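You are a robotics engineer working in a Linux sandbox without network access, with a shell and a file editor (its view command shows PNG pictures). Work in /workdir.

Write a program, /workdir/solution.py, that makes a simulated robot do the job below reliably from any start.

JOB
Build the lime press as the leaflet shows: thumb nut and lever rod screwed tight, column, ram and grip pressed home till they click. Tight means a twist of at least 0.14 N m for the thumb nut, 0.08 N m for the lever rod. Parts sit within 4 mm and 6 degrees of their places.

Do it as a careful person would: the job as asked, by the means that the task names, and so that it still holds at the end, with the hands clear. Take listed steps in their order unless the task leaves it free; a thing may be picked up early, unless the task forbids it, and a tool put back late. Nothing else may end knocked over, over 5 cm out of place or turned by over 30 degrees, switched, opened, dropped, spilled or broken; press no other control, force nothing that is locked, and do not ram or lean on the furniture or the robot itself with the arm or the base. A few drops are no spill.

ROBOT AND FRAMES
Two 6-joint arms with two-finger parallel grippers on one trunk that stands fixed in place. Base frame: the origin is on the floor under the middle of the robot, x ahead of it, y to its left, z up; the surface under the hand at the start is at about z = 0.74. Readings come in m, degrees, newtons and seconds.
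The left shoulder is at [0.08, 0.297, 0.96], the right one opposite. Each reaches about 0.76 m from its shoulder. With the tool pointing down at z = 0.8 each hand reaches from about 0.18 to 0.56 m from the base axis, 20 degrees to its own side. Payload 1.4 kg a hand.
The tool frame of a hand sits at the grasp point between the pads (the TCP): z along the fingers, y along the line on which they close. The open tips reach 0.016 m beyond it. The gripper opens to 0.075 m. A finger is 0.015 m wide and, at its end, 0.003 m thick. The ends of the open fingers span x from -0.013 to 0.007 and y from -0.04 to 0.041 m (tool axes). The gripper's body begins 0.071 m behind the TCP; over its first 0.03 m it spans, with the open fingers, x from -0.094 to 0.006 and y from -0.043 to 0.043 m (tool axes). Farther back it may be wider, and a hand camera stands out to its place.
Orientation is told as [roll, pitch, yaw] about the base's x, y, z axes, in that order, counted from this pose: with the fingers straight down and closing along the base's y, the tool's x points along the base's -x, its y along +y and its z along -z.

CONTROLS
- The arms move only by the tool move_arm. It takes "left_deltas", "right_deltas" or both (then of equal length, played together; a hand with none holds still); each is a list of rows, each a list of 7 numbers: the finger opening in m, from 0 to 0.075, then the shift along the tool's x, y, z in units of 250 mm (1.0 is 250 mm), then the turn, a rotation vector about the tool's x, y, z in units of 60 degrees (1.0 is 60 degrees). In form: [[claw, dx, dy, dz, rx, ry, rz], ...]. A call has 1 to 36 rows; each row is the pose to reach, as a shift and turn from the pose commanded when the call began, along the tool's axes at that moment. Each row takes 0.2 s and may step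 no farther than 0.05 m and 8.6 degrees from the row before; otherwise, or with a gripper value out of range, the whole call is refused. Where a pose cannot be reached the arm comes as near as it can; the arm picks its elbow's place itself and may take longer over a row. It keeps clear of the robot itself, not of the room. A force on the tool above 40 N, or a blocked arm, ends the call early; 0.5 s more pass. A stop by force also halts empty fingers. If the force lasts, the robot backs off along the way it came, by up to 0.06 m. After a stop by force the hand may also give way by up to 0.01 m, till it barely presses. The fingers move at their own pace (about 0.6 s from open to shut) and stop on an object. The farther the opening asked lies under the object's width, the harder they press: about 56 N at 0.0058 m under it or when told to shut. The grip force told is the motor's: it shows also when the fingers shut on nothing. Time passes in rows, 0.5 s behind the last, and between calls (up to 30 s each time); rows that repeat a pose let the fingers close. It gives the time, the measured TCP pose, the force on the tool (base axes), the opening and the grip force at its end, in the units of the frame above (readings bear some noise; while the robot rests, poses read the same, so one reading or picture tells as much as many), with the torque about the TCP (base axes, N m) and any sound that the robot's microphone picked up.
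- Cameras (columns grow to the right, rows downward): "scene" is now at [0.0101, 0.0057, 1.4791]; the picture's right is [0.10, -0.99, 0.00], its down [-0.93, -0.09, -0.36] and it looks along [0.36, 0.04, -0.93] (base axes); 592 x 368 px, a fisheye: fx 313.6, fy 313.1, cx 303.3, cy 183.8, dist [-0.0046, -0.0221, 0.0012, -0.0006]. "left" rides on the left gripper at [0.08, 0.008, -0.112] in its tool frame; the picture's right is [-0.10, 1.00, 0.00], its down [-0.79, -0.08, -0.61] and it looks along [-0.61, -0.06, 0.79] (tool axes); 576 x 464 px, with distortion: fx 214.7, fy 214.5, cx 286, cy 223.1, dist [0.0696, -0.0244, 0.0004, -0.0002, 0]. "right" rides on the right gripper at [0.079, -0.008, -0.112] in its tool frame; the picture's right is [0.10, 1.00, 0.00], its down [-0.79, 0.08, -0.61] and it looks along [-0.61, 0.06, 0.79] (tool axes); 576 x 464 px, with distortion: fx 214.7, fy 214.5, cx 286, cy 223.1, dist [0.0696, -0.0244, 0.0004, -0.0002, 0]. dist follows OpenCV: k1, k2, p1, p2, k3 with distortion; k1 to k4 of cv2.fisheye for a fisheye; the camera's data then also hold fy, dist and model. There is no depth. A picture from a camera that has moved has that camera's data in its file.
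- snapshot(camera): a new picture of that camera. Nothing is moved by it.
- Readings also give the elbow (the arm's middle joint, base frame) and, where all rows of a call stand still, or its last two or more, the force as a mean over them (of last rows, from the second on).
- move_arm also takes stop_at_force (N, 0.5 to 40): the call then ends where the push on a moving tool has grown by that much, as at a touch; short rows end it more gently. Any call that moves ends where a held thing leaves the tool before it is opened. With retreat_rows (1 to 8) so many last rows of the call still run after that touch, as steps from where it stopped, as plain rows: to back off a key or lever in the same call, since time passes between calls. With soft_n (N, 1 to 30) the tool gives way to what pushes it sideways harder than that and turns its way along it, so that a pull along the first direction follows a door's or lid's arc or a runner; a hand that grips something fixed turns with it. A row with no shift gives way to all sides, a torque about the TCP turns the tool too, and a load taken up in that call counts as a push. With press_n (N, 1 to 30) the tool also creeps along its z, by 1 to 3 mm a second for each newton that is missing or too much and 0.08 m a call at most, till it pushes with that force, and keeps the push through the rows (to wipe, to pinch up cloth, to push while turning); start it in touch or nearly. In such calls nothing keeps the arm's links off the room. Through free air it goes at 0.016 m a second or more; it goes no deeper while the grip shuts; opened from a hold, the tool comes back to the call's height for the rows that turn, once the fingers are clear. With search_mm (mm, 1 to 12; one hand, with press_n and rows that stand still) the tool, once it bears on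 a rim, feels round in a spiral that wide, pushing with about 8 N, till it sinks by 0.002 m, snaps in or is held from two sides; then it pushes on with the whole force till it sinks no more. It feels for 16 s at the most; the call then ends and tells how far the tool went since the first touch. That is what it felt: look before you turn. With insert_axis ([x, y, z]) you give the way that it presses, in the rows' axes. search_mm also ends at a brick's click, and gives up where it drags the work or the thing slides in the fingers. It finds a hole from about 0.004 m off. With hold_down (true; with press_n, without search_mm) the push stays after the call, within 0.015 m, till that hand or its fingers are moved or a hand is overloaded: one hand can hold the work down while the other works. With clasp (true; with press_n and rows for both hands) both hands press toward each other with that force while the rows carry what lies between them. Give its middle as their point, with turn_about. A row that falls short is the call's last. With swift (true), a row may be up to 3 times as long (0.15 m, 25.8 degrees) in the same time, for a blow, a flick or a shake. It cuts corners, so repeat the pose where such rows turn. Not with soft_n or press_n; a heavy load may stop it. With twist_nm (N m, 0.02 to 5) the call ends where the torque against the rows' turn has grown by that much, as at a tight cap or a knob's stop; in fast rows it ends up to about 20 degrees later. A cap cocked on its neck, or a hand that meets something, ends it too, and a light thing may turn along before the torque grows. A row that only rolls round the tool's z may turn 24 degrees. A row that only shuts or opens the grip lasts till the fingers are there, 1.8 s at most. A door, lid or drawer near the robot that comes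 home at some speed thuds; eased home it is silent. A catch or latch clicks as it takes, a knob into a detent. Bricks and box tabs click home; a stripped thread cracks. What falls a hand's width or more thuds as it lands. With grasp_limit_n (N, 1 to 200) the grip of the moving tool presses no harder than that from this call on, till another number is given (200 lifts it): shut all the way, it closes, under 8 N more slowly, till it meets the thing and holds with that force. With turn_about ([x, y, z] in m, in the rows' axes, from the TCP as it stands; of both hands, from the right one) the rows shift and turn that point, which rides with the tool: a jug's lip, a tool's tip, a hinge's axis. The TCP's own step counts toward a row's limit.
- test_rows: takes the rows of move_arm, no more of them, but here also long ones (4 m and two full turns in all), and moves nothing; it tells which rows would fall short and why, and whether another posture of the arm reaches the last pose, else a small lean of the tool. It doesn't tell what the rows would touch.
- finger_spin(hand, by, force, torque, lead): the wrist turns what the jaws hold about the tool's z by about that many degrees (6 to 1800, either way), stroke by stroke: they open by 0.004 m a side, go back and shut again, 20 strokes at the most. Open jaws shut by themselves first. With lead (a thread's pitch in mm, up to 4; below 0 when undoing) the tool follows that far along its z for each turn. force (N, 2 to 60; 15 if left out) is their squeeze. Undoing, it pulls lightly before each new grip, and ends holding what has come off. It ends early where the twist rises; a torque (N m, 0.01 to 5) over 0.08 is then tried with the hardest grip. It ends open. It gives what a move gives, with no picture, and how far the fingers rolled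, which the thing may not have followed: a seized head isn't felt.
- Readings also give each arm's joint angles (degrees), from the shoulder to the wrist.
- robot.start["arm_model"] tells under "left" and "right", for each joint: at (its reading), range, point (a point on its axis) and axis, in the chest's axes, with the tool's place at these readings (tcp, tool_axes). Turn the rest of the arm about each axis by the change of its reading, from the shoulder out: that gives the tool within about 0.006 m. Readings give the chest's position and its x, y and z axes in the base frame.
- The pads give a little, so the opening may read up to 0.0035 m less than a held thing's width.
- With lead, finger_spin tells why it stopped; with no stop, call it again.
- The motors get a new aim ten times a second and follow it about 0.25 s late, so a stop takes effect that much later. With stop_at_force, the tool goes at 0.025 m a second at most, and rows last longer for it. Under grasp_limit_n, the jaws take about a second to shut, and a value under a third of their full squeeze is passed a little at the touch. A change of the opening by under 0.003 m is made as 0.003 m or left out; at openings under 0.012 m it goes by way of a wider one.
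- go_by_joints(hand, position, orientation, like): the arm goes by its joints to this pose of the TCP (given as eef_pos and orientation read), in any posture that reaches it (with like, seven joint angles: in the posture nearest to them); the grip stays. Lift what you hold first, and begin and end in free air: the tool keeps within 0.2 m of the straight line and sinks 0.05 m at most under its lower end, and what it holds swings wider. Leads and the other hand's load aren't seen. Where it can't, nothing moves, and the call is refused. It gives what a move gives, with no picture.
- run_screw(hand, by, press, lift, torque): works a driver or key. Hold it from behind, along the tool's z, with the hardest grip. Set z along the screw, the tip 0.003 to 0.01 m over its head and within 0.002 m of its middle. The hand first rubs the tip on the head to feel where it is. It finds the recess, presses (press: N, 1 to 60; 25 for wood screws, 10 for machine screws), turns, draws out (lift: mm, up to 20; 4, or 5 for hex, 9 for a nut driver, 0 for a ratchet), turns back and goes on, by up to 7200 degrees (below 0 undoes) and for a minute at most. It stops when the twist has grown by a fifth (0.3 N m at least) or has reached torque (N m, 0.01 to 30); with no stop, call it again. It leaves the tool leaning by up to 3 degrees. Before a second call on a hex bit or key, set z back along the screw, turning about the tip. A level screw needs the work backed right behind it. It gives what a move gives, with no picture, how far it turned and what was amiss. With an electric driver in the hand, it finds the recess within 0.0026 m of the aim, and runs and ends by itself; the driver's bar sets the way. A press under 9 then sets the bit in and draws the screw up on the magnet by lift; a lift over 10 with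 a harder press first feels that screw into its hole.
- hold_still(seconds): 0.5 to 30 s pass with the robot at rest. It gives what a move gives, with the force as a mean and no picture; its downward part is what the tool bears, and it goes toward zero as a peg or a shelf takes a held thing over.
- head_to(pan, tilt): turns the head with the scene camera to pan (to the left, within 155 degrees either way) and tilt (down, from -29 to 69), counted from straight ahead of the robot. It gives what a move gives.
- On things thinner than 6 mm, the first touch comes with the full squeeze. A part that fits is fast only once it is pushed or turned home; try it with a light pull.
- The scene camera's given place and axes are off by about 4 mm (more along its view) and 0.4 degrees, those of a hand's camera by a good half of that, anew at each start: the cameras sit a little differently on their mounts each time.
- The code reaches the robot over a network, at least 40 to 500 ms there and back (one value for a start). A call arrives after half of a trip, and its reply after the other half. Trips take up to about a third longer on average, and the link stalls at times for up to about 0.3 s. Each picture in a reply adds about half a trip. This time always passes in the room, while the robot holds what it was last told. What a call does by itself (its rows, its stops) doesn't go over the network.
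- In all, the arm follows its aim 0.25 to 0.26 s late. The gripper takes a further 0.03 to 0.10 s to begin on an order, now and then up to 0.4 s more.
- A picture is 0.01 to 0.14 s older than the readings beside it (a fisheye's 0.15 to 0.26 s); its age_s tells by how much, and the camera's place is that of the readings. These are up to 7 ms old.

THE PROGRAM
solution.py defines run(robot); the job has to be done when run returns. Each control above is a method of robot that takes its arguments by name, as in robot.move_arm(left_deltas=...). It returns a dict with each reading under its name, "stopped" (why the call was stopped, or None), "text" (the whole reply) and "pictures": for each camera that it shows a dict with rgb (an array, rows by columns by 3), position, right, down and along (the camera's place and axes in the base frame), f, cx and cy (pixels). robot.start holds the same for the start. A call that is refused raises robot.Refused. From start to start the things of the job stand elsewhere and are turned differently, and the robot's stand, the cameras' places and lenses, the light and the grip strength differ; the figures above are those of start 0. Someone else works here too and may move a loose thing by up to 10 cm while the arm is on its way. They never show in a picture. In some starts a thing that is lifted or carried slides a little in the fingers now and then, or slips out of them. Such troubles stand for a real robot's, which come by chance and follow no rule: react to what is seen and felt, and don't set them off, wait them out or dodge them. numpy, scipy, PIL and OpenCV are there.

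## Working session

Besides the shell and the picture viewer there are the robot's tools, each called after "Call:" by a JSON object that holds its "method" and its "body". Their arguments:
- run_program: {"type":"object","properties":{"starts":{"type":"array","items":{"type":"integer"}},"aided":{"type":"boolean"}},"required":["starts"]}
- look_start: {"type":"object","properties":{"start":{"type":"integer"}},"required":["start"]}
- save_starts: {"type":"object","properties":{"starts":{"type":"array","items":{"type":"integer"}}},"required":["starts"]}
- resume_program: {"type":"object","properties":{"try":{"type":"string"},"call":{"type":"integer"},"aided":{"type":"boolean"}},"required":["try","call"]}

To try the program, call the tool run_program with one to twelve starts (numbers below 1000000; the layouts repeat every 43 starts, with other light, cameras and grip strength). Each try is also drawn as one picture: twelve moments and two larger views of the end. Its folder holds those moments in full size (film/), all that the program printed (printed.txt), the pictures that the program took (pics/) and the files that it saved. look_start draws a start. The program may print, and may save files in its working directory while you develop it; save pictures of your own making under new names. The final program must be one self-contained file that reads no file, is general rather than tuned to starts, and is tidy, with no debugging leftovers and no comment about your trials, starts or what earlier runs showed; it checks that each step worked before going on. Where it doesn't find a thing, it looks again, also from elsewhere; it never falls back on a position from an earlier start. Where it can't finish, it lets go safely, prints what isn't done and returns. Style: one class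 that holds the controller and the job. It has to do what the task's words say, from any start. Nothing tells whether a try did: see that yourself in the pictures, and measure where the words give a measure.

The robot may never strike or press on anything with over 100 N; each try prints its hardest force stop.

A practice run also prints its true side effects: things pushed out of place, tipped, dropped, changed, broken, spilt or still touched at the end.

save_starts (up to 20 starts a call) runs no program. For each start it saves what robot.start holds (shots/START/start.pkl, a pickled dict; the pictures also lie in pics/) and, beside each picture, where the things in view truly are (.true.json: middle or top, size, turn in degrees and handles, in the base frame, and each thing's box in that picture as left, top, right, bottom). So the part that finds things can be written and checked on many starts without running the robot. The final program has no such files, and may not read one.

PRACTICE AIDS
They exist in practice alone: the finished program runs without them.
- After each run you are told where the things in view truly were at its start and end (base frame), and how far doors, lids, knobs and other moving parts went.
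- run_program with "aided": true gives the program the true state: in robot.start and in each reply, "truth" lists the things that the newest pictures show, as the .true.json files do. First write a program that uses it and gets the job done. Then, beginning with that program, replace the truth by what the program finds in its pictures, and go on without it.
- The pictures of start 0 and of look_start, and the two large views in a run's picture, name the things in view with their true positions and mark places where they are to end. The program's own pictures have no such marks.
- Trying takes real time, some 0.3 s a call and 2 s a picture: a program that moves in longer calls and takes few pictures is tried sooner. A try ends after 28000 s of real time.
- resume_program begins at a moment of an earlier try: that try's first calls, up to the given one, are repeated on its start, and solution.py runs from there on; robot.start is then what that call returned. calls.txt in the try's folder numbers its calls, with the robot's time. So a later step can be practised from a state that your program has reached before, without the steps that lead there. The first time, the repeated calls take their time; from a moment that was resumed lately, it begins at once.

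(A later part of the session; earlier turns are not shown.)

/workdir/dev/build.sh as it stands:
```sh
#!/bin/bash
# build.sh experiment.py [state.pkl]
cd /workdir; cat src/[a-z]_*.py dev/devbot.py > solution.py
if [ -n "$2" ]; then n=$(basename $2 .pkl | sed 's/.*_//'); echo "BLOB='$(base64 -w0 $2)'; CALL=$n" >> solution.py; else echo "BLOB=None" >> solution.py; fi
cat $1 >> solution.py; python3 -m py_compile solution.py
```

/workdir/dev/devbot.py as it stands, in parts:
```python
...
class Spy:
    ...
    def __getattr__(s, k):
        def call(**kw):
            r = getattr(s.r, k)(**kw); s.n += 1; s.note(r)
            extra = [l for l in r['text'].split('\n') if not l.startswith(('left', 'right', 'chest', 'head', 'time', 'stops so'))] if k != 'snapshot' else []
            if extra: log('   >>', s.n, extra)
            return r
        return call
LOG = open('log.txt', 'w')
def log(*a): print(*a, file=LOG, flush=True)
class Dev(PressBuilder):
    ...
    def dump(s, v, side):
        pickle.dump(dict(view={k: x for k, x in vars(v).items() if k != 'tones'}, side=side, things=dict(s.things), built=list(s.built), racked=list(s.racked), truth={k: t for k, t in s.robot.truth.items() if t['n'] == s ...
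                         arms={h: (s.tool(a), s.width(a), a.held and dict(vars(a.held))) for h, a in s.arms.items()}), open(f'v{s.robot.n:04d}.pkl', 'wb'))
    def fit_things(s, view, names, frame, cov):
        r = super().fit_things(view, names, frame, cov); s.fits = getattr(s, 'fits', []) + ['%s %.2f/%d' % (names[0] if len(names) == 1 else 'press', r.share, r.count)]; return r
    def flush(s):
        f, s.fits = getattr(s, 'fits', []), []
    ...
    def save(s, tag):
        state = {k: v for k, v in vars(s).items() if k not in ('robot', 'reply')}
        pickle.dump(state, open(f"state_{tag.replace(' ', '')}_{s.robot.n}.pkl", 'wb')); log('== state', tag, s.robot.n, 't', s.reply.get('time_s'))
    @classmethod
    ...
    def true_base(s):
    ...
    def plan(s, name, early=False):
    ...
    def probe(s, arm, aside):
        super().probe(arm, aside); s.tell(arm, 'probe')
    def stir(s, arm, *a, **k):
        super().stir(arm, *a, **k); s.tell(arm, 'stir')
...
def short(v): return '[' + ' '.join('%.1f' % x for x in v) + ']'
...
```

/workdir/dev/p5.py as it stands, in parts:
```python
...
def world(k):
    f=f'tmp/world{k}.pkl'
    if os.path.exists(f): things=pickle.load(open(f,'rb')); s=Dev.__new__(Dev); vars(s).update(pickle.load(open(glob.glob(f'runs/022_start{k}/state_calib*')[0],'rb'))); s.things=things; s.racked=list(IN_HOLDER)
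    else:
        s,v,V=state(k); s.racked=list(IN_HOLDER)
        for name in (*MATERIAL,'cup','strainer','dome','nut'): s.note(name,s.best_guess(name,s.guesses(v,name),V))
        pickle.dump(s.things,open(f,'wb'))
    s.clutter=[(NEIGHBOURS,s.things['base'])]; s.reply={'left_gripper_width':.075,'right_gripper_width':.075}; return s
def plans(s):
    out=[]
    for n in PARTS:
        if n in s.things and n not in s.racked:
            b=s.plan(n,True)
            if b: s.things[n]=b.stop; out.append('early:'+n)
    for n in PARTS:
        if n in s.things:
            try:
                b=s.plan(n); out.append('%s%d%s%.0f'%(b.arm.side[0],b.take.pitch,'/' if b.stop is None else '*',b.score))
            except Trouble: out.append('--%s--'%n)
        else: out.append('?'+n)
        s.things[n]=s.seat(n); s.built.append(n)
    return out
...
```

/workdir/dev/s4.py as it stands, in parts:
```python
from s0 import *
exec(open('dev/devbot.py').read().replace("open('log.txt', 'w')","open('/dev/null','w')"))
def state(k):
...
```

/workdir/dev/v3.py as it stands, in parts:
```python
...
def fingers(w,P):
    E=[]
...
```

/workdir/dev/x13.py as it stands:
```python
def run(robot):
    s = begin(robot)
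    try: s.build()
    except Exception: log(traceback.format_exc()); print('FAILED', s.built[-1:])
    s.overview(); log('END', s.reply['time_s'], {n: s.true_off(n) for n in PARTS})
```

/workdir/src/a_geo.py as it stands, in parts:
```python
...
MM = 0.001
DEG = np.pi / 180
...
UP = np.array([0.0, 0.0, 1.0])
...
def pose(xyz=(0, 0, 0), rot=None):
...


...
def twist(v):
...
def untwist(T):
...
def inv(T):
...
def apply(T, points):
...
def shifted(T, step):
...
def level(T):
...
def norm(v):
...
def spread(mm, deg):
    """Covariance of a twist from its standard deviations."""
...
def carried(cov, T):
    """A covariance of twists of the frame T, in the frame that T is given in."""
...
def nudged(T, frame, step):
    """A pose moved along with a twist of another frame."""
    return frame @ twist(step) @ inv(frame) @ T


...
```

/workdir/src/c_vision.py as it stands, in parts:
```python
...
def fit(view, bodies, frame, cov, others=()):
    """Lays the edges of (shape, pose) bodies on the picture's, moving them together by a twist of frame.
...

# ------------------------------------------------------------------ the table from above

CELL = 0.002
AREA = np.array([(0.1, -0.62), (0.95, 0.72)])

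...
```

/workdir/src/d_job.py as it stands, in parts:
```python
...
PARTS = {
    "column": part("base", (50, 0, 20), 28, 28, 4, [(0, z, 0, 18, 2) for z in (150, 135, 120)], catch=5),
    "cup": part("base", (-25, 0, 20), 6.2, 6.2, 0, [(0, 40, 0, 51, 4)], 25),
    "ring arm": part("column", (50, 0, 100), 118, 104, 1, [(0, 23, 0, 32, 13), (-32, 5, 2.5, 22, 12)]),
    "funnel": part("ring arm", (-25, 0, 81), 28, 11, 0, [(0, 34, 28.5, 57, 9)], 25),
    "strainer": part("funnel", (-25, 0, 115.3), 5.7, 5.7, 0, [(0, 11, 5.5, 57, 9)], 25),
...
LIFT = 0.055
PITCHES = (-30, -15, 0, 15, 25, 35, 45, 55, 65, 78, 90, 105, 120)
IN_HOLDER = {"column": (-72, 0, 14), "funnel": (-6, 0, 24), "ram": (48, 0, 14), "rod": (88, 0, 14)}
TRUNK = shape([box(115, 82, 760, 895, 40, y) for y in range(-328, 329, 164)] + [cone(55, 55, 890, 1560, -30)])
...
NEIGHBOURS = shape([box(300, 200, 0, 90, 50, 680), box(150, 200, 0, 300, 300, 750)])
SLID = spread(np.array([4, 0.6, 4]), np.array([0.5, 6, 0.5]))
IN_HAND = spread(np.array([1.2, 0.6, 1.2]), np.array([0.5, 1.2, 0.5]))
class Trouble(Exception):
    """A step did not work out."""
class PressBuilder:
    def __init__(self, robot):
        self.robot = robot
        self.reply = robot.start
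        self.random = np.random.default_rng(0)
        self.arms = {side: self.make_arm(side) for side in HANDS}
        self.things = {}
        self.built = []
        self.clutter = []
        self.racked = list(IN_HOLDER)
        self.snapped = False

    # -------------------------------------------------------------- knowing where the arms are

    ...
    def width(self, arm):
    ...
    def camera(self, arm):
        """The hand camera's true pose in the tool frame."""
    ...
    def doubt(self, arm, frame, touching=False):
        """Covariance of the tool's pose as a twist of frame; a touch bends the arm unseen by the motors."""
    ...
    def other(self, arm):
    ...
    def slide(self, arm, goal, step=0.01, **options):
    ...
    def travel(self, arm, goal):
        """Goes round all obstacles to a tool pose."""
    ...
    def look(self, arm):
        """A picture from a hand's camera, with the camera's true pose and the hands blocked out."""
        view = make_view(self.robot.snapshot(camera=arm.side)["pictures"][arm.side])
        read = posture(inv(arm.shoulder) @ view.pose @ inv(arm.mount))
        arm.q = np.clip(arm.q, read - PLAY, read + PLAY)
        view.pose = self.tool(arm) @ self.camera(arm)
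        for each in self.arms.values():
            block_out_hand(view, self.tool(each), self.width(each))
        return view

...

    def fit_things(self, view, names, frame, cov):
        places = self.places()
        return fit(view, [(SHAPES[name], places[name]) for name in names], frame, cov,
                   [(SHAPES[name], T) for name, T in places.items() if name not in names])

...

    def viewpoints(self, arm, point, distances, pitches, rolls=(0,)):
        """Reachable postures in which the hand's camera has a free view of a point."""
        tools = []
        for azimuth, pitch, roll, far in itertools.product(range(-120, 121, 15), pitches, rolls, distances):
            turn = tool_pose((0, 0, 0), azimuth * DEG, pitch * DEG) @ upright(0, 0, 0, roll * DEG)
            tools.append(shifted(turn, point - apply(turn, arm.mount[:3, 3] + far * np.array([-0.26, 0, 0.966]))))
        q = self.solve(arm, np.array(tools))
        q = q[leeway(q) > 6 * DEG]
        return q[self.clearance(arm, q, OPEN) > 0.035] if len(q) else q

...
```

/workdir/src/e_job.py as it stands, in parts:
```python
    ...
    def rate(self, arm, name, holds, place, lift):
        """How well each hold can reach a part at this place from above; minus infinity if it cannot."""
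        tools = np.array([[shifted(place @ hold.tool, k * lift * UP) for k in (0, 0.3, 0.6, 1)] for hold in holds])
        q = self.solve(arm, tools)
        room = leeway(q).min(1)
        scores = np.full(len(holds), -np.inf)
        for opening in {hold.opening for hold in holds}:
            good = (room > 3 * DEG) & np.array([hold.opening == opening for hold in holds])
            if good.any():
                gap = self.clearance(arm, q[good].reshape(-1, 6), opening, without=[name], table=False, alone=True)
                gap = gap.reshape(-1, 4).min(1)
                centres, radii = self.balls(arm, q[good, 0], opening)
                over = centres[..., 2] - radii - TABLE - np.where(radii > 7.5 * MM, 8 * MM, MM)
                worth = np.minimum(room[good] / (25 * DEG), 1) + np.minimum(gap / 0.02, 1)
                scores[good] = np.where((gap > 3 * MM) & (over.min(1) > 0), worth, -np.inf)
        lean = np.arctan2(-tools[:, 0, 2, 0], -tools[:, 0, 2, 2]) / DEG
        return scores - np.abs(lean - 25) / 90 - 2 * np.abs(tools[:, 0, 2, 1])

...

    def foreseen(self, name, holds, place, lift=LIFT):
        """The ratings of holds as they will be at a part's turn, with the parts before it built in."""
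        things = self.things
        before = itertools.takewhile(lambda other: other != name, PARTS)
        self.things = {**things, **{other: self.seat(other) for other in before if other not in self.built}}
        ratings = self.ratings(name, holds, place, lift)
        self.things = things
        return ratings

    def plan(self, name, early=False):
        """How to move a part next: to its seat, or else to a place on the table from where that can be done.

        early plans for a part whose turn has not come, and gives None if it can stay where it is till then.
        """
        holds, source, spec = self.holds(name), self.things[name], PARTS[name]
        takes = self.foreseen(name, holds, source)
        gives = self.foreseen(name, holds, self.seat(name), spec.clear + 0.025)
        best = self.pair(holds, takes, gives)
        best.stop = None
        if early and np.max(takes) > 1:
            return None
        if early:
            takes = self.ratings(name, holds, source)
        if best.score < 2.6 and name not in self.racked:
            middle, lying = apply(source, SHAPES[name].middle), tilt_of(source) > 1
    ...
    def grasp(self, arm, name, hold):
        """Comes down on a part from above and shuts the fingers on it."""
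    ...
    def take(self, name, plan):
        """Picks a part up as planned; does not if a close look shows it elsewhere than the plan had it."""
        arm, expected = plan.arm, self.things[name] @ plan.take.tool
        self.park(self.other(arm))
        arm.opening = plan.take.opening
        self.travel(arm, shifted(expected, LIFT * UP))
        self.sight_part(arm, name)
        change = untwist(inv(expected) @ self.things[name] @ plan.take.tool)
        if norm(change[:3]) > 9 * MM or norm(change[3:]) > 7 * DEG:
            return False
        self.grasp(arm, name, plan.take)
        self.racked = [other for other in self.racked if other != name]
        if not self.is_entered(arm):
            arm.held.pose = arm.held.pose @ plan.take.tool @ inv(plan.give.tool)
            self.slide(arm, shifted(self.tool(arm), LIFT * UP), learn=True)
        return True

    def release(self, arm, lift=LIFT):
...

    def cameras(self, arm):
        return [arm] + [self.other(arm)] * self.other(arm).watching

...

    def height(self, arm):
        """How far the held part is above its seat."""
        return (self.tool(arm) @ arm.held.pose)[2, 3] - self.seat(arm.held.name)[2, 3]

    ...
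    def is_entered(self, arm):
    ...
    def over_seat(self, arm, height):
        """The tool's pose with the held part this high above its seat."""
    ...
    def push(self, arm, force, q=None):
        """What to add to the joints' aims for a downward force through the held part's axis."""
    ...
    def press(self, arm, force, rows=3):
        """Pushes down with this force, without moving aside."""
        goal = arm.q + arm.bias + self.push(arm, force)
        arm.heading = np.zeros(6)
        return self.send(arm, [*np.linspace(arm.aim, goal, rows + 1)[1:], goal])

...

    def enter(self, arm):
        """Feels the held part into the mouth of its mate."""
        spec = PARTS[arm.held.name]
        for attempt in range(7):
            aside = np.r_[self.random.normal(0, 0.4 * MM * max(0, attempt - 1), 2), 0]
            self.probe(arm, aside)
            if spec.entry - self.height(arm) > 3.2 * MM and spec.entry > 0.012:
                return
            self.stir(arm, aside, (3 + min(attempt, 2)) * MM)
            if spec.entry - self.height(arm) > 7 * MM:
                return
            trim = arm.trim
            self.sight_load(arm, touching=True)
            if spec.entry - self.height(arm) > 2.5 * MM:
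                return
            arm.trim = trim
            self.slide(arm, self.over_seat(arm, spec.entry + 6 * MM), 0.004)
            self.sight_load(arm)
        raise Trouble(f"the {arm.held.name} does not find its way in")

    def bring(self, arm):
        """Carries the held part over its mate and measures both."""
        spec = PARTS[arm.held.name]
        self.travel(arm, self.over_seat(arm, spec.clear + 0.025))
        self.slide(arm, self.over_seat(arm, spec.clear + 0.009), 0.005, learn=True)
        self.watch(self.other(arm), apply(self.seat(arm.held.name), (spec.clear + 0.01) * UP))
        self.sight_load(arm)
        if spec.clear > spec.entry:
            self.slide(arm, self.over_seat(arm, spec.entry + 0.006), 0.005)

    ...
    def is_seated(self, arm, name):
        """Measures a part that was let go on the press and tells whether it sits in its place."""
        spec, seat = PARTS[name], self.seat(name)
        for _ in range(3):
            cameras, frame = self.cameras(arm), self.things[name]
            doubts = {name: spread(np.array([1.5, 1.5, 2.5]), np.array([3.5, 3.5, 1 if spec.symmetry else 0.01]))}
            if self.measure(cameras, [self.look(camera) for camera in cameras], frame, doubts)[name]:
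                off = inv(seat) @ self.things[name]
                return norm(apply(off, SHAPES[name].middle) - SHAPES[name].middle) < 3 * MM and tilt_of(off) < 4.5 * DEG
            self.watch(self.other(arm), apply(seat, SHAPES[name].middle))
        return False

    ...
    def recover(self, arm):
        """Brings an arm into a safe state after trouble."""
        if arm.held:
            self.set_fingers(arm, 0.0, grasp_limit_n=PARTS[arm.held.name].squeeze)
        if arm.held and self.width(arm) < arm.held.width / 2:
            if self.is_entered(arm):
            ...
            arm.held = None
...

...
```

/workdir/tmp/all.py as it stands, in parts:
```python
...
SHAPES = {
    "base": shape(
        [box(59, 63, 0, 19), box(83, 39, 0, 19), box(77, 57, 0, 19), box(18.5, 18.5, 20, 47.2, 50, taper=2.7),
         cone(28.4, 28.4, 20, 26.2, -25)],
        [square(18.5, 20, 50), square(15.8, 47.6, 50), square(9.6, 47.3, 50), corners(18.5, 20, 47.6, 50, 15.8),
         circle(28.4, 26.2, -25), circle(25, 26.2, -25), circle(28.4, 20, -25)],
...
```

View /workdir/tmp/a.png

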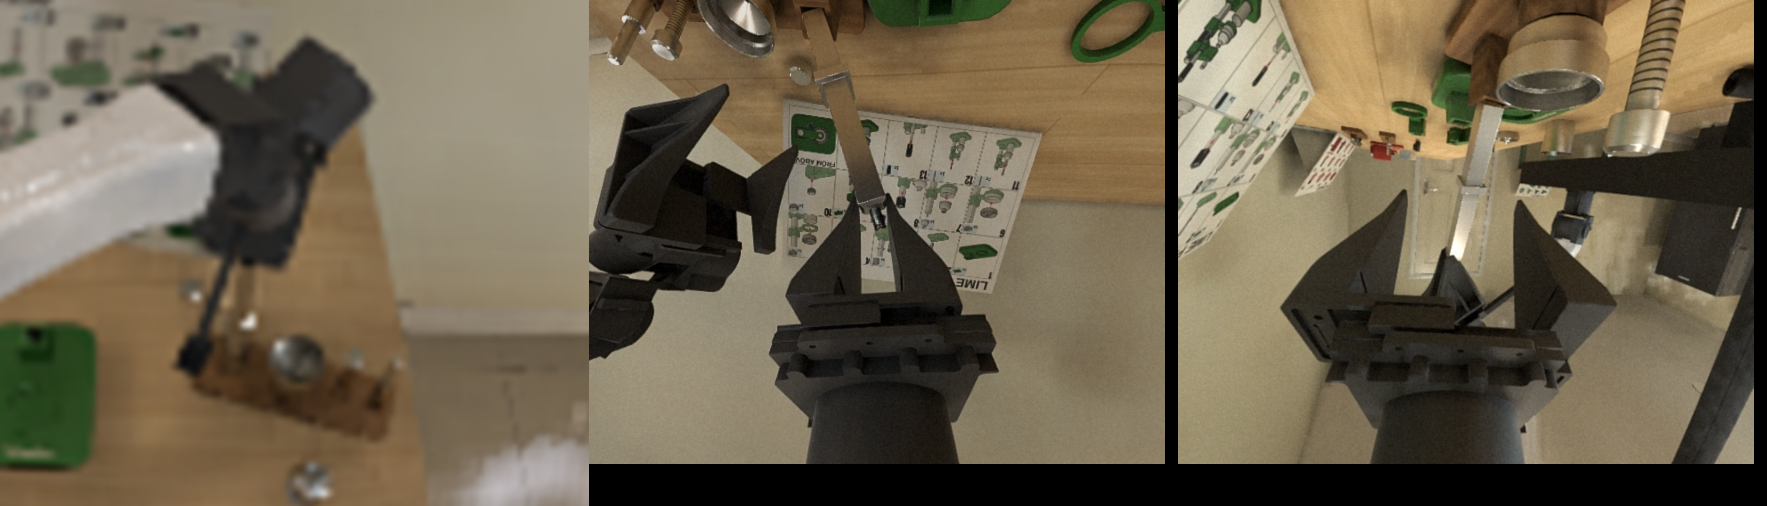

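```bash
cd /workdir
python3 - <<'E'
import re
p='src/a_geo.py'; s=open(p).read()
s=s.replace('''    return frame @ twist(step) @ inv(frame) @ T
''','''    return twist(untwist(frame @ twist(step) @ inv(frame) @ T))
''')
open(p,'w').write(s)

p='src/c_vision.py'; s=open(p).read()
s=s.replace('''

# ------------------------------------------------------------------ the table from above
''','''

def range_doubt(view, form, T, frame):
    """One picture judges distance by size, so a small error of a shape puts it far off along the ray."""
    ray = frame[:3, :3].T @ (apply(T, form.middle) - view.pose[:3, 3]) * 0.9 * MM / np.sort(form.size)[1]
    return block_diag(np.outer(ray, ray), np.zeros((3, 3))) + spread(0.15, 0.02)


# ------------------------------------------------------------------ the table from above
''')
open(p,'w').write(s)

p='src/d_job.py'; s=open(p).read()
a=s.index('    def fit_things(self, view'); b=s.index('    def viewpoints(self')
s=s[:a]+'''    def fit_things(self, view, names, frame, cov, places=None):
        places = places or self.places()
        return fit(view, [(SHAPES[name], places[name]) for name in names], frame, cov,
                   [(SHAPES[name], T) for name, T in places.items() if name not in names and name in SHAPES])

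    def measure(self, views, frame, doubts, touching=None):
        """Corrects the poses of parts, and of the hands that look, against the rest of the press.

        doubts holds a covariance for each part, as a twist of frame. The result holds the corrected places,
        the doubts that are left, the share of each part's edges found in each view, and an overall score.
        """
        cameras = [view.arm for view in views]
        keys = [arm.side for arm in cameras] + list(doubts)
        riders = {arm.held.name: arm.side for arm in cameras if arm.held}
        moves = {key: np.kron([other in (key, riders.get(key)) for other in keys], np.eye(6)) for key in keys}
        cov = block_diag(*(self.doubt(arm, frame, arm is touching) for arm in cameras), *doubts.values())
        places = {**self.places(), **{arm.side: self.tool(arm) for arm in cameras}}
        press = [name for name in ("base", *self.built) if name not in doubts]
        shares, score = {name: [] for name in doubts}, 0
        for view, names in itertools.product(views, (press, *([name] for name in doubts))):
            name, side = names[0], view.arm.side
            mix = moves.get(name, 0) - moves[side]
            view.pose = places[side] @ self.camera(view.arm)
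            prior = mix @ cov @ mix.T + range_doubt(view, SHAPES[name], places[name], frame)
            seen = self.fit_things(view, names, frame, prior, places)
            if seen.share < 0.27 or seen.count < 25:
                continue
            shares.get(name, []).append(seen.share)
            score += seen.share - 0.2
            gain = cov @ mix.T @ np.linalg.inv(prior)
            cov = cov - gain @ (prior - np.linalg.inv(seen.info + np.linalg.inv(prior))) @ gain.T
            places.update({key: nudged(places[key], frame, moves[key] @ gain @ seen.step) for key in keys})
        left = {key: cov[6 * k:6 * k + 6, 6 * k:6 * k + 6] for k, key in enumerate(keys)}
        return Record(places={key: places[key] for key in keys}, doubts=left, shares=shares, score=score)

    def believe(self, places):
        """Takes over the measured poses of hands and parts."""
        for side, arm in self.arms.items():
            if side in places:
                arm.trim = twist(untwist(arm.trim @ inv(self.tool(arm)) @ places[side]))
            if arm.held and arm.held.name in places:
                arm.held.pose = inv(self.tool(arm)) @ places[arm.held.name]
        self.things.update({name: T for name, T in places.items() if name in self.things})

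'''+s[b:]
s=s.replace('''        view.pose = self.tool(arm) @ self.camera(arm)
        for each in self.arms.values():''','''        view.arm, view.pose = arm, self.tool(arm) @ self.camera(arm)
        for each in self.arms.values():''')
s=s.replace('''SLID = spread(np.array([4, 0.6, 4]), np.array([0.5, 6, 0.5]))''','''SLID = spread(np.array([3.5, 0.6, 3.5]), np.array([1, 6, 1]))''')
s=s.replace('''IN_HOLDER = {''','''SOCKETS = {"column": 0.04, "funnel": 0.012, "ram": 0.026, "rod": 0.022}
IN_HOLDER = {''')
s=s.replace('''        self.snapped = False

    # ---''','''        self.mishaps = []
        self.snapped = False

    # ---''',1)
open(p,'w').write(s)

p='src/e_job.py'; s=open(p).read()
s=s.replace('''        return scores - np.abs(lean - 25) / 90''','''        for side, tool in self.mishaps:
            alike = np.einsum("nij,ij->n", tools[:, 0, :3, :3], tool[:3, :3]) > 1 + 2 * np.cos(25 * DEG)
            scores -= 0.5 * (side == arm.side) * alike * (norm(tools[:, 0, :3, 3] - tool[:3, 3]) < 0.1)
        return scores - np.abs(lean - 25) / 90''')
s=s.replace('''        takes = self.foreseen(name, holds, source)
''','''        takes = self.foreseen(name, holds, source, self.lift(name))
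''')
s=s.replace('''    def foreseen(self''','''    def lift(self, name):
        """How far a part has to rise to be well clear of what it stands in."""
        return max(LIFT, 0.035 + SOCKETS[name] * (name in self.racked)) if name in SOCKETS else LIFT

    def foreseen(self''')
s=s.replace('''        self.grasp(arm, name, plan.take)
        self.racked = [other for other in self.racked if other != name]
        if not self.is_entered(arm):
            arm.held.pose = arm.held.pose @ plan.take.tool @ inv(plan.give.tool)
            self.slide(arm, shifted(self.tool(arm), LIFT * UP), learn=True)
        return True
''','''        level = self.things[name][2, 3] + self.lift(name)
        self.grasp(arm, name, plan.take)
        self.racked = [other for other in self.racked if other != name]
        if not self.is_entered(arm):
            arm.held.pose = arm.held.pose @ plan.take.tool @ inv(plan.give.tool)
            self.raise_load(arm, level)
        return True

    def check_hold(self, arm, view):
        """Looks whether the held part has slid in the fingers."""
        held, tool = arm.held, self.tool(arm)
        view.pose = tool @ self.camera(arm)
        blur = range_doubt(view, SHAPES[held.name], tool @ held.pose, tool)
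        best = self.fit_things(view, [held.name], tool, IN_HAND + blur).share + 0.05
        sinking = pose(tool[:3, :3].T @ -UP * (0.009, 0, 0.009))
        places = self.places()
        for start in [np.linalg.matrix_power(sinking, k) @ held.pose for k in range(4)]:
            seen = self.fit_things(view, [held.name], tool, SLID + blur, {**places, held.name: tool @ start})
            if seen.share > max(best, 0.3):
                gain = SLID @ np.linalg.inv(SLID + blur)
                best, held.pose, held.cov = seen.share, twist(gain @ seen.step) @ start, 0.3 * SLID

    def raise_load(self, arm, level):
        """Lifts the held part straight up till a look shows it at this level."""
        for _ in range(3):
            rise = level - (self.tool(arm) @ arm.held.pose)[2, 3]
            if rise < 0.01:
                break
            self.slide(arm, shifted(self.tool(arm), rise * UP), learn=True)
            self.check_hold(arm, self.look(arm))
''')
a=s.index('    def cameras(self, arm):'); b=s.index('    def height(self, arm):')
s=s[:a]+'''    def pictures(self, arm):
        """Pictures from this hand, and from the other if it watches."""
        return [self.look(camera) for camera in [arm] + [self.other(arm)] * self.other(arm).watching]

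    def sight_load(self, arm, touching=False):
        """Measures the held part and its mate."""
        held, mate, views = arm.held, PARTS[arm.held.name].mate, self.pictures(arm)
        self.check_hold(arm, views[0])
        frame = pose((self.tool(arm) @ held.pose)[:3, 3])
        doubts = {held.name: carried(held.cov + 0.15 * IN_HAND, inv(frame) @ self.tool(arm))}
        if mate not in ("base", "column"):
            play = spread(np.array([0.4, 0.4, 0.2]), np.array([0.3, 0.3, 0.5 if PARTS[mate].symmetry else 0.01]))
            doubts[mate] = carried(play, inv(frame) @ self.things[mate])
        seen = self.measure(views, frame, doubts, arm if touching else None)
        self.believe(seen.places)
        held.cov = carried(seen.doubts[held.name], inv(self.tool(arm)) @ frame)

'''+s[b:]
s=s.replace('''        goal = arm.q + arm.bias + self.push(arm, force)
        arm.heading = np.zeros(6)
''','''        push = self.push(arm, force)
        arm.heading = np.clip(push / arm.friction, -1, 1) * [0, 1, 1, 0, 0, 0]
        goal = arm.q + arm.bias + push + arm.heading * arm.friction
''')
a=s.index('    def enter(self, arm):'); b=s.index('    def bring(self, arm):')
s=s[:a]+'''    def sinks(self, arm):
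        """Whether a light push takes the held part well into a deep mate."""
        spec = PARTS[arm.held.name]
        if spec.entry - spec.thread < 0.012:
            return False
        if spec.entry - self.height(arm) < 4 * MM:
            self.press(arm, 3.5)
        return spec.entry - self.height(arm) > 5.5 * MM

    def enter(self, arm):
        """Feels the held part into the mouth of its mate."""
        spec = PARTS[arm.held.name]
        for attempt in range(7):
            aside = np.r_[self.random.normal(0, 0.4 * MM * max(0, attempt - 1), 2), 0]
            self.probe(arm, aside)
            if self.sinks(arm):
                return
            self.stir(arm, aside, (3 + min(attempt, 2)) * MM)
            if self.sinks(arm):
                return
            trim = arm.trim
            self.sight_load(arm, touching=True)
            if spec.entry - self.height(arm) > 3 * MM:
                return
            arm.trim = trim
            self.slide(arm, self.over_seat(arm, spec.entry + 6 * MM), 0.004)
            self.sight_load(arm)
        raise Trouble(f"the {arm.held.name} does not find its way in")

'''+s[b:]
s=s.replace('''        self.travel(arm, self.over_seat(arm, spec.clear + 0.025))
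''','''        self.travel(arm, self.over_seat(arm, spec.clear + 0.025))
        self.check_hold(arm, self.look(arm))
''')
s=s.replace('''            cameras, frame = self.cameras(arm), self.things[name]
            doubts = {name: spread(np.array([1.5, 1.5, 2.5]), np.array([3.5, 3.5, 1 if spec.symmetry else 0.01]))}
            if self.measure(cameras, [self.look(camera) for camera in cameras], frame, doubts)[name]:
                off''','''            doubt = spread(np.array([1.5, 1.5, 2.5]), np.array([3.5, 3.5, 1 if spec.symmetry else 0.01]))
            seen = self.measure(self.pictures(arm), self.things[name], {name: doubt})
            self.believe(seen.places)
            if seen.shares[name]:
                off''')
s=s.replace('''        """Brings an arm into a safe state after trouble."""
''','''        """Brings an arm into a safe state after trouble."""
        self.mishaps.append((arm.side, self.tool(arm)))
''')
open(p,'w').write(s)

p='dev/devbot.py'; s=open(p).read()
s=s.replace('''            if extra: log('   >>', s.n, extra)
''','''            if 'out of reach' in r['text']: extra = [l for l in r['text'].split('\\n') if 'reach' in l]
            if extra: log('   >>', s.n, extra)
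''')
s=s.replace('''for k, x in vars(v).items() if k != 'tones'}, side=side,''','''for k, x in vars(v).items() if k not in ('tones', 'arm')}, side=side, state={k: x for k, x in vars(s).items() if k not in ('robot', 'reply', 'trace')}, why=sys._getframe(3).f_code.co_name + ' ' + sys._getframe(2).f_code.co_name, widths={k: x for k, x in s.reply.items() if 'width' in k},''')
s=s.replace('''    def fit_things(s, view, names, frame, cov):
        r = super().fit_things(view, names, frame, cov); s.fits = getattr(s, 'fits', []) + ['%s %.2f/%d' % (names[0] if len(names) == 1 else 'press', r.share, r.count)]; return r
''','''    def fit_things(s, view, names, frame, cov, places=None):
        r = super().fit_things(view, names, frame, cov, places); s.fits = getattr(s, 'fits', []) + ['%s%.0f/%d' % (names[0][:2] if names[0] != 'base' else 'P', r.share * 100, r.count)]; return r
    def send(s, arm, aims, **options):
        q0 = arm.q
        try: return super().send(arm, aims, **options)
        finally: TRACE.append(dict(n=s.robot.n, side=arm.side, who=sys._getframe(2).f_code.co_name, q0=q0, aim=arm.aim, q=arm.q, heading=arm.heading, bias=arm.bias.copy(), friction=arm.friction, F=s.reply[arm.side + '_contact_force'], M=s.reply[arm.side + '_moment'], w=s.width(arm), grip=s.reply[arm.side + '_gripper_force'], held=arm.held and (arm.held.name, arm.held.pose), tool=s.tool(arm)))
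    def check_hold(s, arm, view):
        s.flush(); before = arm.held.pose; super().check_hold(arm, view); n = arm.held.name; t = s.robot.truth.get(n)
        off = t and t['n'] >= s.robot.n - 1 and apply(inv(s.things['base']) @ s.tool(arm) @ arm.held.pose, SHAPES[n].middle) - apply(inv(s.true_base()), t['centre'])
        f = s.flush()
        if arm.held.pose is not before or (off is not False and off is not None and norm(off) > 0.004): log('   HOLD', s.robot.n, n, 'slid', short(untwist(arm.held.pose @ inv(before)) * U), 'error', off is not False and off is not None and short(off * 1e3), t and t['tilt'], f)
''')
s=s.replace("LOG = open(","TRACE = []\nLOG = open(")
s=s.replace('''    def stir(s, arm, *a''','''    def sinks(s, arm):
        r = super().sinks(arm)
        return r
    def stir(s, arm, *a''')
s=s.replace("state = {k: v for k, v in vars(s).items() if k not in ('robot', 'reply')}\n","pickle.dump(TRACE, open('trace.pkl', 'wb')); state = {k: v for k, v in vars(s).items() if k not in ('robot', 'reply')}\n")
open(p,'w').write(s)
E
export OMP_NUM_THREADS=1 OPENBLAS_NUM_THREADS=1; sed -i "s/s.clutter=\[(NEIGHBOURS,s.things\['base'\])\];/s.mishaps=[]; s.clutter=[(NEIGHBOURS,s.things['base'])];/; s/s.things\[n\]=s.seat(n); s.built.append(n)/s.things[n]=s.seat(n); s.built.append(n); s.racked=[x for x in s.racked if x!=n]/" dev/p5.py; time python3 dev/p5.py 1 2 3 5 8 9 12 13 14 16 17 19
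```

```text
 1 l35/6  r35/5  l35/3  l35/4  l25/5  l25/6  l25/5  l25/6  l35/5  r45/5  r45/4  l-120*3
 2 r25/6  l35/6  l45/5  r25/4  r25/5  ?dome  l25*4  l45/5  r35/5  r35/5  r25/5  r65/4 
 3 l35/6  r35/5  l15*3  l25/4  l25/5  l25/6  l-30*4 l15*4  r45/4  l35/5  l35/4  r55/4 
 5 r35/6  r35/6  l25*3  r25/4  l25/5  r25/6  l45/5  l0*4   r35/4  r35/5  r35/4  r-60/3
 8 l55/5  r35/6  l45*3  r35/4  l25/5  r35/5  l45/4  l0*4   l35/4  r45/5  r45/4  l78/4 
 9 l55/5  l35/6  l35*3  l55/4  l25/5  l25/6  l35/5  l25/6  l35/5  l65/4  r55/4  r-60*3
12 l45/5  r35/5  l45/3  l35/4  l25/5  r35/5  l25/5  l15/3  l25/5  r45/5  r45/4  r90/4 
13 r25/6  l35/6  l45/4  r25/4  l-30/3 r25/6  r35/5  l-15*4 r25/5  r35/5  r25/5  r90/3 
14 l45/5  l35/6  l45/5  l45/4  l25/5  l35/5  l35/5  l25/5  l35/5  l55/5  l55/4  l55/3 
16 r25/6  r-15/4 l35/3  r25/4  l25/4  r25/6  r35/5  l0*4   r25/5  r35/5  r25/5  r55/4 
17 r25/6  r35/6  r45/4  r25/4  r25/5  r25/6  r45/4  l35/4  r35/5  r35/5  r35/4  r90/4 
19 r35/6  l35/6  l25*3  r25/4  r35/5  r25/6  r45/4  r45/5  r45/4  r35/5  r35/4  r55/4 
real	1m37.158s
user	1m35.737s
sys	0m1.364s
```

```bash
cd /workdir; dev/build.sh dev/x13.py
```

```text
(no output)
```

Call:
{"method": "run_program", "body": {"starts": [0,1,2,3,5,8], "aided": true}}

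```text
start 0: the program ran to its end; ended at 646 s after 271 calls; force stops 0; side effects: none; picture: runs/024_start0/film.png
truly, at the start (base frame, m): juice cup middle [0.267, 0.058, 0.767], turned -174.0 degrees; ring arm middle [0.465, 0.171, 0.757], turned 47.0 degrees; funnel middle [0.46, -0.33, 0.784], turned -94.0 degrees; strainer cone middle [0.299, 0.305, 0.752], turned 76.0 degrees; pressing dome middle [0.222, -0.294, 0.76], turned 103.0 degrees; spacer sleeve middle [0.22, 0.182, 0.759], turned 22.0 degrees; gear head middle [0.452, 0.318, 0.756], turned -138.0 degrees; square column middle [0.464, -0.264, 0.853], turned -94.0 degrees; thumb nut middle [0.434, -0.185, 0.749], turned -33.0 degrees; ram middle [0.456, -0.384, 0.797], turned -94.0 degrees; lever rod middle [0.453, -0.424, 0.803], turned -94.0 degrees; lever grip middle [0.305, -0.304, 0.752], turned -88.0 degrees; parts holder middle [0.459, -0.336, 0.767], turned -94.0 degrees; crank middle [0.449, 0.518, 0.762], turned -82.0 degrees; leaflet middle [0.681, 0.079, 0.873], turned -86.0 degrees; steel comb middle [0.549, 0.503, 0.781], turned -90.0 degrees
truly, at the end (base frame, m): juice cup middle [0.369, -0.07, 0.787], turned 45.0 degrees; ring arm middle [0.399, -0.07, 0.856], turned -90.0 degrees; funnel middle [0.37, -0.071, 0.841], turned -23.0 degrees; strainer cone middle [0.368, -0.071, 0.87], turned 1.0 degrees; pressing dome middle [0.222, -0.294, 0.76], turned 103.0 degrees; spacer sleeve middle [0.22, 0.182, 0.759], turned 22.0 degrees; square column middle [0.445, -0.07, 0.859], turned -90.0 degrees; thumb nut middle [0.434, -0.185, 0.749], turned -33.0 degrees; ram middle [0.455, -0.384, 0.797], turned -93.0 degrees; lever rod middle [0.453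, -0.424, 0.803], turned -93.0 degrees; lever grip middle [0.305, -0.304, 0.752], turned -88.0 degrees; press base middle [0.395, -0.07, 0.764], turned -90.0 degrees; parts holder middle [0.457, -0.336, 0.767], turned -93.0 degrees; leaflet middle [0.681, 0.079, 0.873], turned -86.0 degrees
Trouble: the strainer does not sit in its place
Trouble: the strainer does not sit in its place
Trouble: the fingers missed the strainer
Trouble: the fingers missed the strainer
Trouble: the fingers missed the strainer
Trouble: the fingers missed the strainer
FAILED ['funnel']

start 1: the program ran to its end; ended at 738 s after 379 calls; force stops 0; side effects: none; picture: runs/024_start1/film.png
truly, at the start (base frame, m): juice cup middle [0.234, 0.205, 0.767], turned 20.0 degrees; ring arm middle [0.493, 0.327, 0.757], turned 16.0 degrees; funnel middle [0.412, -0.144, 0.784], turned -109.0 degrees; strainer cone middle [0.266, 0.351, 0.752], turned -40.0 degrees; pressing dome middle [0.295, -0.154, 0.76], turned -21.0 degrees; spacer sleeve middle [0.278, 0.434, 0.759], turned 136.0 degrees; gear head middle [0.374, 0.406, 0.756], turned -19.0 degrees; square column middle [0.433, -0.082, 0.853], turned -109.0 degrees; thumb nut middle [0.53, -0.039, 0.749], turned -128.0 degrees; ram middle [0.395, -0.196, 0.797], turned -109.0 degrees; lever rod middle [0.382, -0.234, 0.803], turned -109.0 degrees; lever grip middle [0.22, -0.035, 0.752], turned 33.0 degrees; parts holder middle [0.41, -0.15, 0.767], turned -109.0 degrees; press base middle [0.395, 0.13, 0.764], turned -90.0 degrees; crank middle [0.449, 0.718, 0.762], turned -82.0 degrees; steel comb middle [0.549, 0.703, 0.781], turned -90.0 degrees
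truly, at the end (base frame, m): juice cup middle [0.369, 0.13, 0.787], turned -72.0 degrees; ring arm middle [0.399, 0.131, 0.856], turned -90.0 degrees; funnel middle [0.371, 0.13, 0.841], turned -16.0 degrees; strainer cone middle [0.369, 0.131, 0.87], turned 50.0 degrees; pressing dome middle [0.295, -0.154, 0.76], turned -21.0 degrees; spacer sleeve middle [0.278, 0.434, 0.759], turned 136.0 degrees; gear head middle [0.374, 0.406, 0.756], turned -19.0 degrees; square column middle [0.445, 0.13, 0.859], turned -90.0 degrees; thumb nut middle [0.53, -0.039, 0.749], turned -128.0 degrees; ram middle [0.392, -0.192, 0.797], turned -105.0 degrees; lever rod middle [0.381, -0.23, 0.803], turned -105.0 degrees; lever grip middle [0.22, -0.035, 0.752], turned 33.0 degrees; press base middle [0.395, 0.13, 0.764], turned -90.0 degrees; parts holder middle [0.404, -0.145, 0.767], turned -105.0 degrees; leaflet middle [0.711, 0.095, 0.873], turned -101.0 degrees
Trouble: the funnel does not slide down
Trouble: the funnel does not slide down
Trouble: the funnel does not slide down
Trouble: the funnel does not slide down
Trouble: the strainer does not sit in its place
Trouble: neither hand can bring the strainer to its place
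Trouble: neither hand can bring the strainer to its place
Trouble: neither hand can bring the strainer to its place
Trouble: neither hand can bring the strainer to its place
Trouble: neither hand can bring the strainer to its place
FAILED ['funnel']

start 2: the program ran to its end; ended at 647 s after 279 calls; force stops 0; side effects: none; picture: runs/024_start2/film.png
truly, at the start (base frame, m): juice cup middle [0.301, -0.065, 0.767], turned -22.0 degrees; ring arm middle [0.298, 0.159, 0.757], turned -167.0 degrees; funnel middle [0.509, -0.318, 0.784], turned -94.0 degrees; strainer cone middle [0.299, 0.035, 0.752], turned -71.0 degrees; pressing dome middle [0.388, -0.305, 0.76], turned 80.0 degrees; spacer sleeve middle [0.35, 0.298, 0.759], turned 86.0 degrees; gear head middle [0.473, 0.148, 0.756], turned -164.0 degrees; square column middle [0.514, -0.252, 0.853], turned -94.0 degrees; thumb nut middle [0.302, -0.141, 0.749], turned -48.0 degrees; ram middle [0.505, -0.372, 0.797], turned -94.0 degrees; lever rod middle [0.502, -0.412, 0.803], turned -94.0 degrees; lever grip middle [0.281, -0.416, 0.752], turned -137.0 degrees; press base middle [0.445, -0.07, 0.764], turned -90.0 degrees; parts holder middle [0.509, -0.324, 0.767], turned -94.0 degrees
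truly, at the end (base frame, m): juice cup middle [0.419, -0.07, 0.787], turned 113.0 degrees; ring arm middle [0.449, -0.071, 0.856], turned -90.0 degrees; funnel middle [0.42, -0.07, 0.841], turned 0.0 degrees; strainer cone middle [0.419, -0.07, 0.867], turned -116.0 degrees; pressing dome middle [0.388, -0.305, 0.76], turned 80.0 degrees; spacer sleeve middle [0.35, 0.298, 0.759], turned 86.0 degrees; gear head middle [0.473, 0.148, 0.756], turned -164.0 degrees; square column middle [0.495, -0.07, 0.859], turned -90.0 degrees; thumb nut middle [0.302, -0.141, 0.749], turned -48.0 degrees; ram middle [0.504, -0.372, 0.797], turned -93.0 degrees; lever rod middle [0.501, -0.411, 0.803], turned -93.0 degrees; lever grip middle [0.281, -0.416, 0.752], turned -137.0 degrees; crank middle [0.499, 0.518, 0.762], turned -82.0 degrees; bearing block middle [0.5, 0.625, 0.752], turned -84.0 degrees; bearing block middle [0.5, 0.68, 0.752], turned -96.0 degrees
Trouble: the left arm fell short: stopped in row 7 (left hand): the held thing left the tool; the commanded pose is now the measured one
Trouble: the strainer does not sit in its place
Trouble: the fingers missed the strainer
Trouble: the fingers missed the strainer
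Trouble: the strainer is not where it was
Trouble: neither hand can bring the strainer to its place
Trouble: neither hand can bring the strainer to its place
FAILED ['funnel']

start 3: the program ran to its end; ended at 797 s after 422 calls; force stops 0; side effects: lp funnel is still touched; picture: runs/024_start3/film.png
truly, at the start (base frame, m): juice cup middle [0.227, 0.092, 0.767], turned -64.0 degrees; ring arm middle [0.306, 0.488, 0.757], turned -160.0 degrees; funnel middle [0.461, -0.063, 0.784], turned -102.0 degrees; strainer cone middle [0.255, 0.321, 0.752], turned -150.0 degrees; pressing dome middle [0.316, -0.069, 0.76], turned 171.0 degrees; spacer sleeve middle [0.207, 0.233, 0.759], turned 63.0 degrees; gear head middle [0.494, 0.36, 0.756], turned 35.0 degrees; square column middle [0.474, 0.002, 0.853], turned -102.0 degrees; thumb nut middle [0.438, -0.217, 0.749], turned 24.0 degrees; ram middle [0.45, -0.116, 0.797], turned -102.0 degrees; lever rod middle [0.442, -0.155, 0.803], turned -102.0 degrees; lever grip middle [0.252, -0.169, 0.752], turned 95.0 degrees; press base middle [0.395, 0.13, 0.764], turned -90.0 degrees; parts holder middle [0.46, -0.069, 0.767], turned -102.0 degrees
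truly, at the end (base frame, m): juice cup middle [0.369, 0.13, 0.787], turned 25.0 degrees; ring arm middle [0.399, 0.131, 0.857], turned -91.0 degrees; funnel middle [0.37, 0.132, 0.887], turned -10.0 degrees; strainer cone middle [0.255, 0.321, 0.752], turned -150.0 degrees; pressing dome middle [0.316, -0.069, 0.76], turned 171.0 degrees; spacer sleeve middle [0.207, 0.233, 0.759], turned 63.0 degrees; gear head middle [0.494, 0.36, 0.756], turned 35.0 degrees; square column middle [0.445, 0.13, 0.859], turned -90.0 degrees; thumb nut middle [0.438, -0.217, 0.749], turned 24.0 degrees; ram middle [0.449, -0.114, 0.797], turned -100.0 degrees; lever rod middle [0.442, -0.153, 0.803], turned -100.0 degrees; lever grip middle [0.252, -0.169, 0.752], turned 95.0 degrees; press base middle [0.395, 0.13, 0.764], turned -90.0 degrees; parts holder middle [0.458, -0.067, 0.767], turned -100.0 degrees; leaflet middle [0.669, 0.109, 0.873], turned -91.0 degrees
Trouble: the right arm fell short: a pose was out of reach
Trouble: the funnel does not slide down
Trouble: the funnel does not slide down
Trouble: the funnel does not slide down
Trouble: the funnel does not slide down
Trouble: the funnel does not slide down
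Trouble: the funnel does not slide down
FAILED ['ring arm']

start 5: the program ran to its end; ended at 874 s after 380 calls; force stops 0; side effects: none; picture: runs/024_start5/film.png
truly, at the start (base frame, m): juice cup middle [0.365, 0.2, 0.767], turned 155.0 degrees; ring arm middle [0.497, 0.173, 0.757], turned 99.0 degrees; funnel middle [0.415, -0.234, 0.784], turned -73.0 degrees; strainer cone middle [0.265, 0.254, 0.752], turned 76.0 degrees; pressing dome middle [0.55, -0.318, 0.76], turned 85.0 degrees; spacer sleeve middle [0.264, -0.066, 0.759], turned -79.0 degrees; gear head middle [0.393, 0.364, 0.756], turned -175.0 degrees; square column middle [0.396, -0.171, 0.853], turned -73.0 degrees; thumb nut middle [0.286, 0.152, 0.749], turned -18.0 degrees; ram middle [0.431, -0.286, 0.797], turned -73.0 degrees; lever rod middle [0.442, -0.324, 0.803], turned -73.0 degrees; lever grip middle [0.548, -0.171, 0.752], turned 33.0 degrees; parts holder middle [0.417, -0.24, 0.767], turned -73.0 degrees; press base middle [0.445, -0.02, 0.764], turned -90.0 degrees
truly, at the end (base frame, m): juice cup middle [0.419, -0.019, 0.787], turned 153.0 degrees; ring arm middle [0.449, -0.02, 0.856], turned -90.0 degrees; funnel middle [0.42, -0.021, 0.841], turned 2.0 degrees; strainer cone middle [0.419, -0.021, 0.867], turned 166.0 degrees; pressing dome middle [0.55, -0.318, 0.76], turned 85.0 degrees; spacer sleeve middle [0.264, -0.066, 0.759], turned -79.0 degrees; gear head middle [0.393, 0.364, 0.756], turned -175.0 degrees; square column middle [0.495, -0.02, 0.859], turned -90.0 degrees; thumb nut middle [0.286, 0.152, 0.749], turned -18.0 degrees; ram middle [0.43, -0.286, 0.797], turned -72.0 degrees; lever rod middle [0.442, -0.324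, 0.803], turned -72.0 degrees; lever grip middle [0.548, -0.171, 0.752], turned 33.0 degrees; crank middle [0.499, 0.568, 0.762], turned -82.0 degrees; bearing block middle [0.5, 0.675, 0.752], turned -84.0 degrees
Trouble: the funnel does not slide down
Trouble: the strainer does not sit in its place
Trouble: the strainer is not where it was
Trouble: the strainer is nowhere to be seen
Trouble: the strainer is nowhere to be seen
Trouble: the strainer is nowhere to be seen
Trouble: the strainer is nowhere to be seen
FAILED ['funnel']

start 8: the program ran to its end; ended at 998 s after 392 calls; force stops 0; side effects: none; picture: runs/024_start8/film.png
truly, at the start (base frame, m): juice cup middle [0.324, 0.086, 0.767], turned 10.0 degrees; ring arm middle [0.671, 0.323, 0.757], turned -27.0 degrees; funnel middle [0.563, -0.131, 0.784], turned -111.0 degrees; strainer cone middle [0.485, 0.419, 0.752], turned 43.0 degrees; pressing dome middle [0.43, -0.231, 0.76], turned 24.0 degrees; spacer sleeve middle [0.643, 0.099, 0.759], turned -35.0 degrees; gear head middle [0.437, 0.255, 0.756], turned 12.0 degrees; square column middle [0.587, -0.069, 0.853], turned -111.0 degrees; thumb nut middle [0.338, 0.19, 0.749], turned -135.0 degrees; ram middle [0.544, -0.181, 0.797], turned -111.0 degrees; lever rod middle [0.53, -0.218, 0.803], turned -111.0 degrees; lever grip middle [0.315, -0.129, 0.752], turned 19.0 degrees; press base middle [0.495, 0.08, 0.764], turned -90.0 degrees; parts holder middle [0.561, -0.136, 0.767], turned -111.0 degrees
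truly, at the end (base frame, m): juice cup middle [0.469, 0.081, 0.787], turned 131.0 degrees; ring arm middle [0.499, 0.08, 0.856], turned -90.0 degrees; funnel middle [0.471, 0.08, 0.841], turned -149.0 degrees; strainer cone middle [0.47, 0.08, 0.869], turned 89.0 degrees; pressing dome middle [0.43, -0.231, 0.76], turned 24.0 degrees; spacer sleeve middle [0.643, 0.099, 0.759], turned -35.0 degrees; gear head middle [0.437, 0.255, 0.756], turned 12.0 degrees; square column middle [0.545, 0.08, 0.859], turned -90.0 degrees; thumb nut middle [0.338, 0.19, 0.749], turned -135.0 degrees; ram middle [0.541, -0.178, 0.797], turned -108.0 degrees; lever rod middle [0.529, -0.217, 0.803], turned -108.0 degrees; lever grip middle [0.315, -0.129, 0.752], turned 19.0 degrees; parts holder middle [0.556, -0.133, 0.767], turned -108.0 degrees; press base middle [0.495, 0.08, 0.764], turned -90.0 degrees; leaflet middle [0.788, 0.012, 0.873], turned -93.0 degrees
Trouble: the holder is not where it was
Trouble: the right arm fell short: a pose was out of reach
Trouble: the right arm fell short: a pose was out of reach
Trouble: the strainer does not sit in its place
Trouble: the strainer is not where it was
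Trouble: the strainer is not where it was
Trouble: the strainer is nowhere to be seen
Trouble: the strainer is nowhere to be seen
Trouble: the strainer is not where it was
FAILED ['funnel']
```

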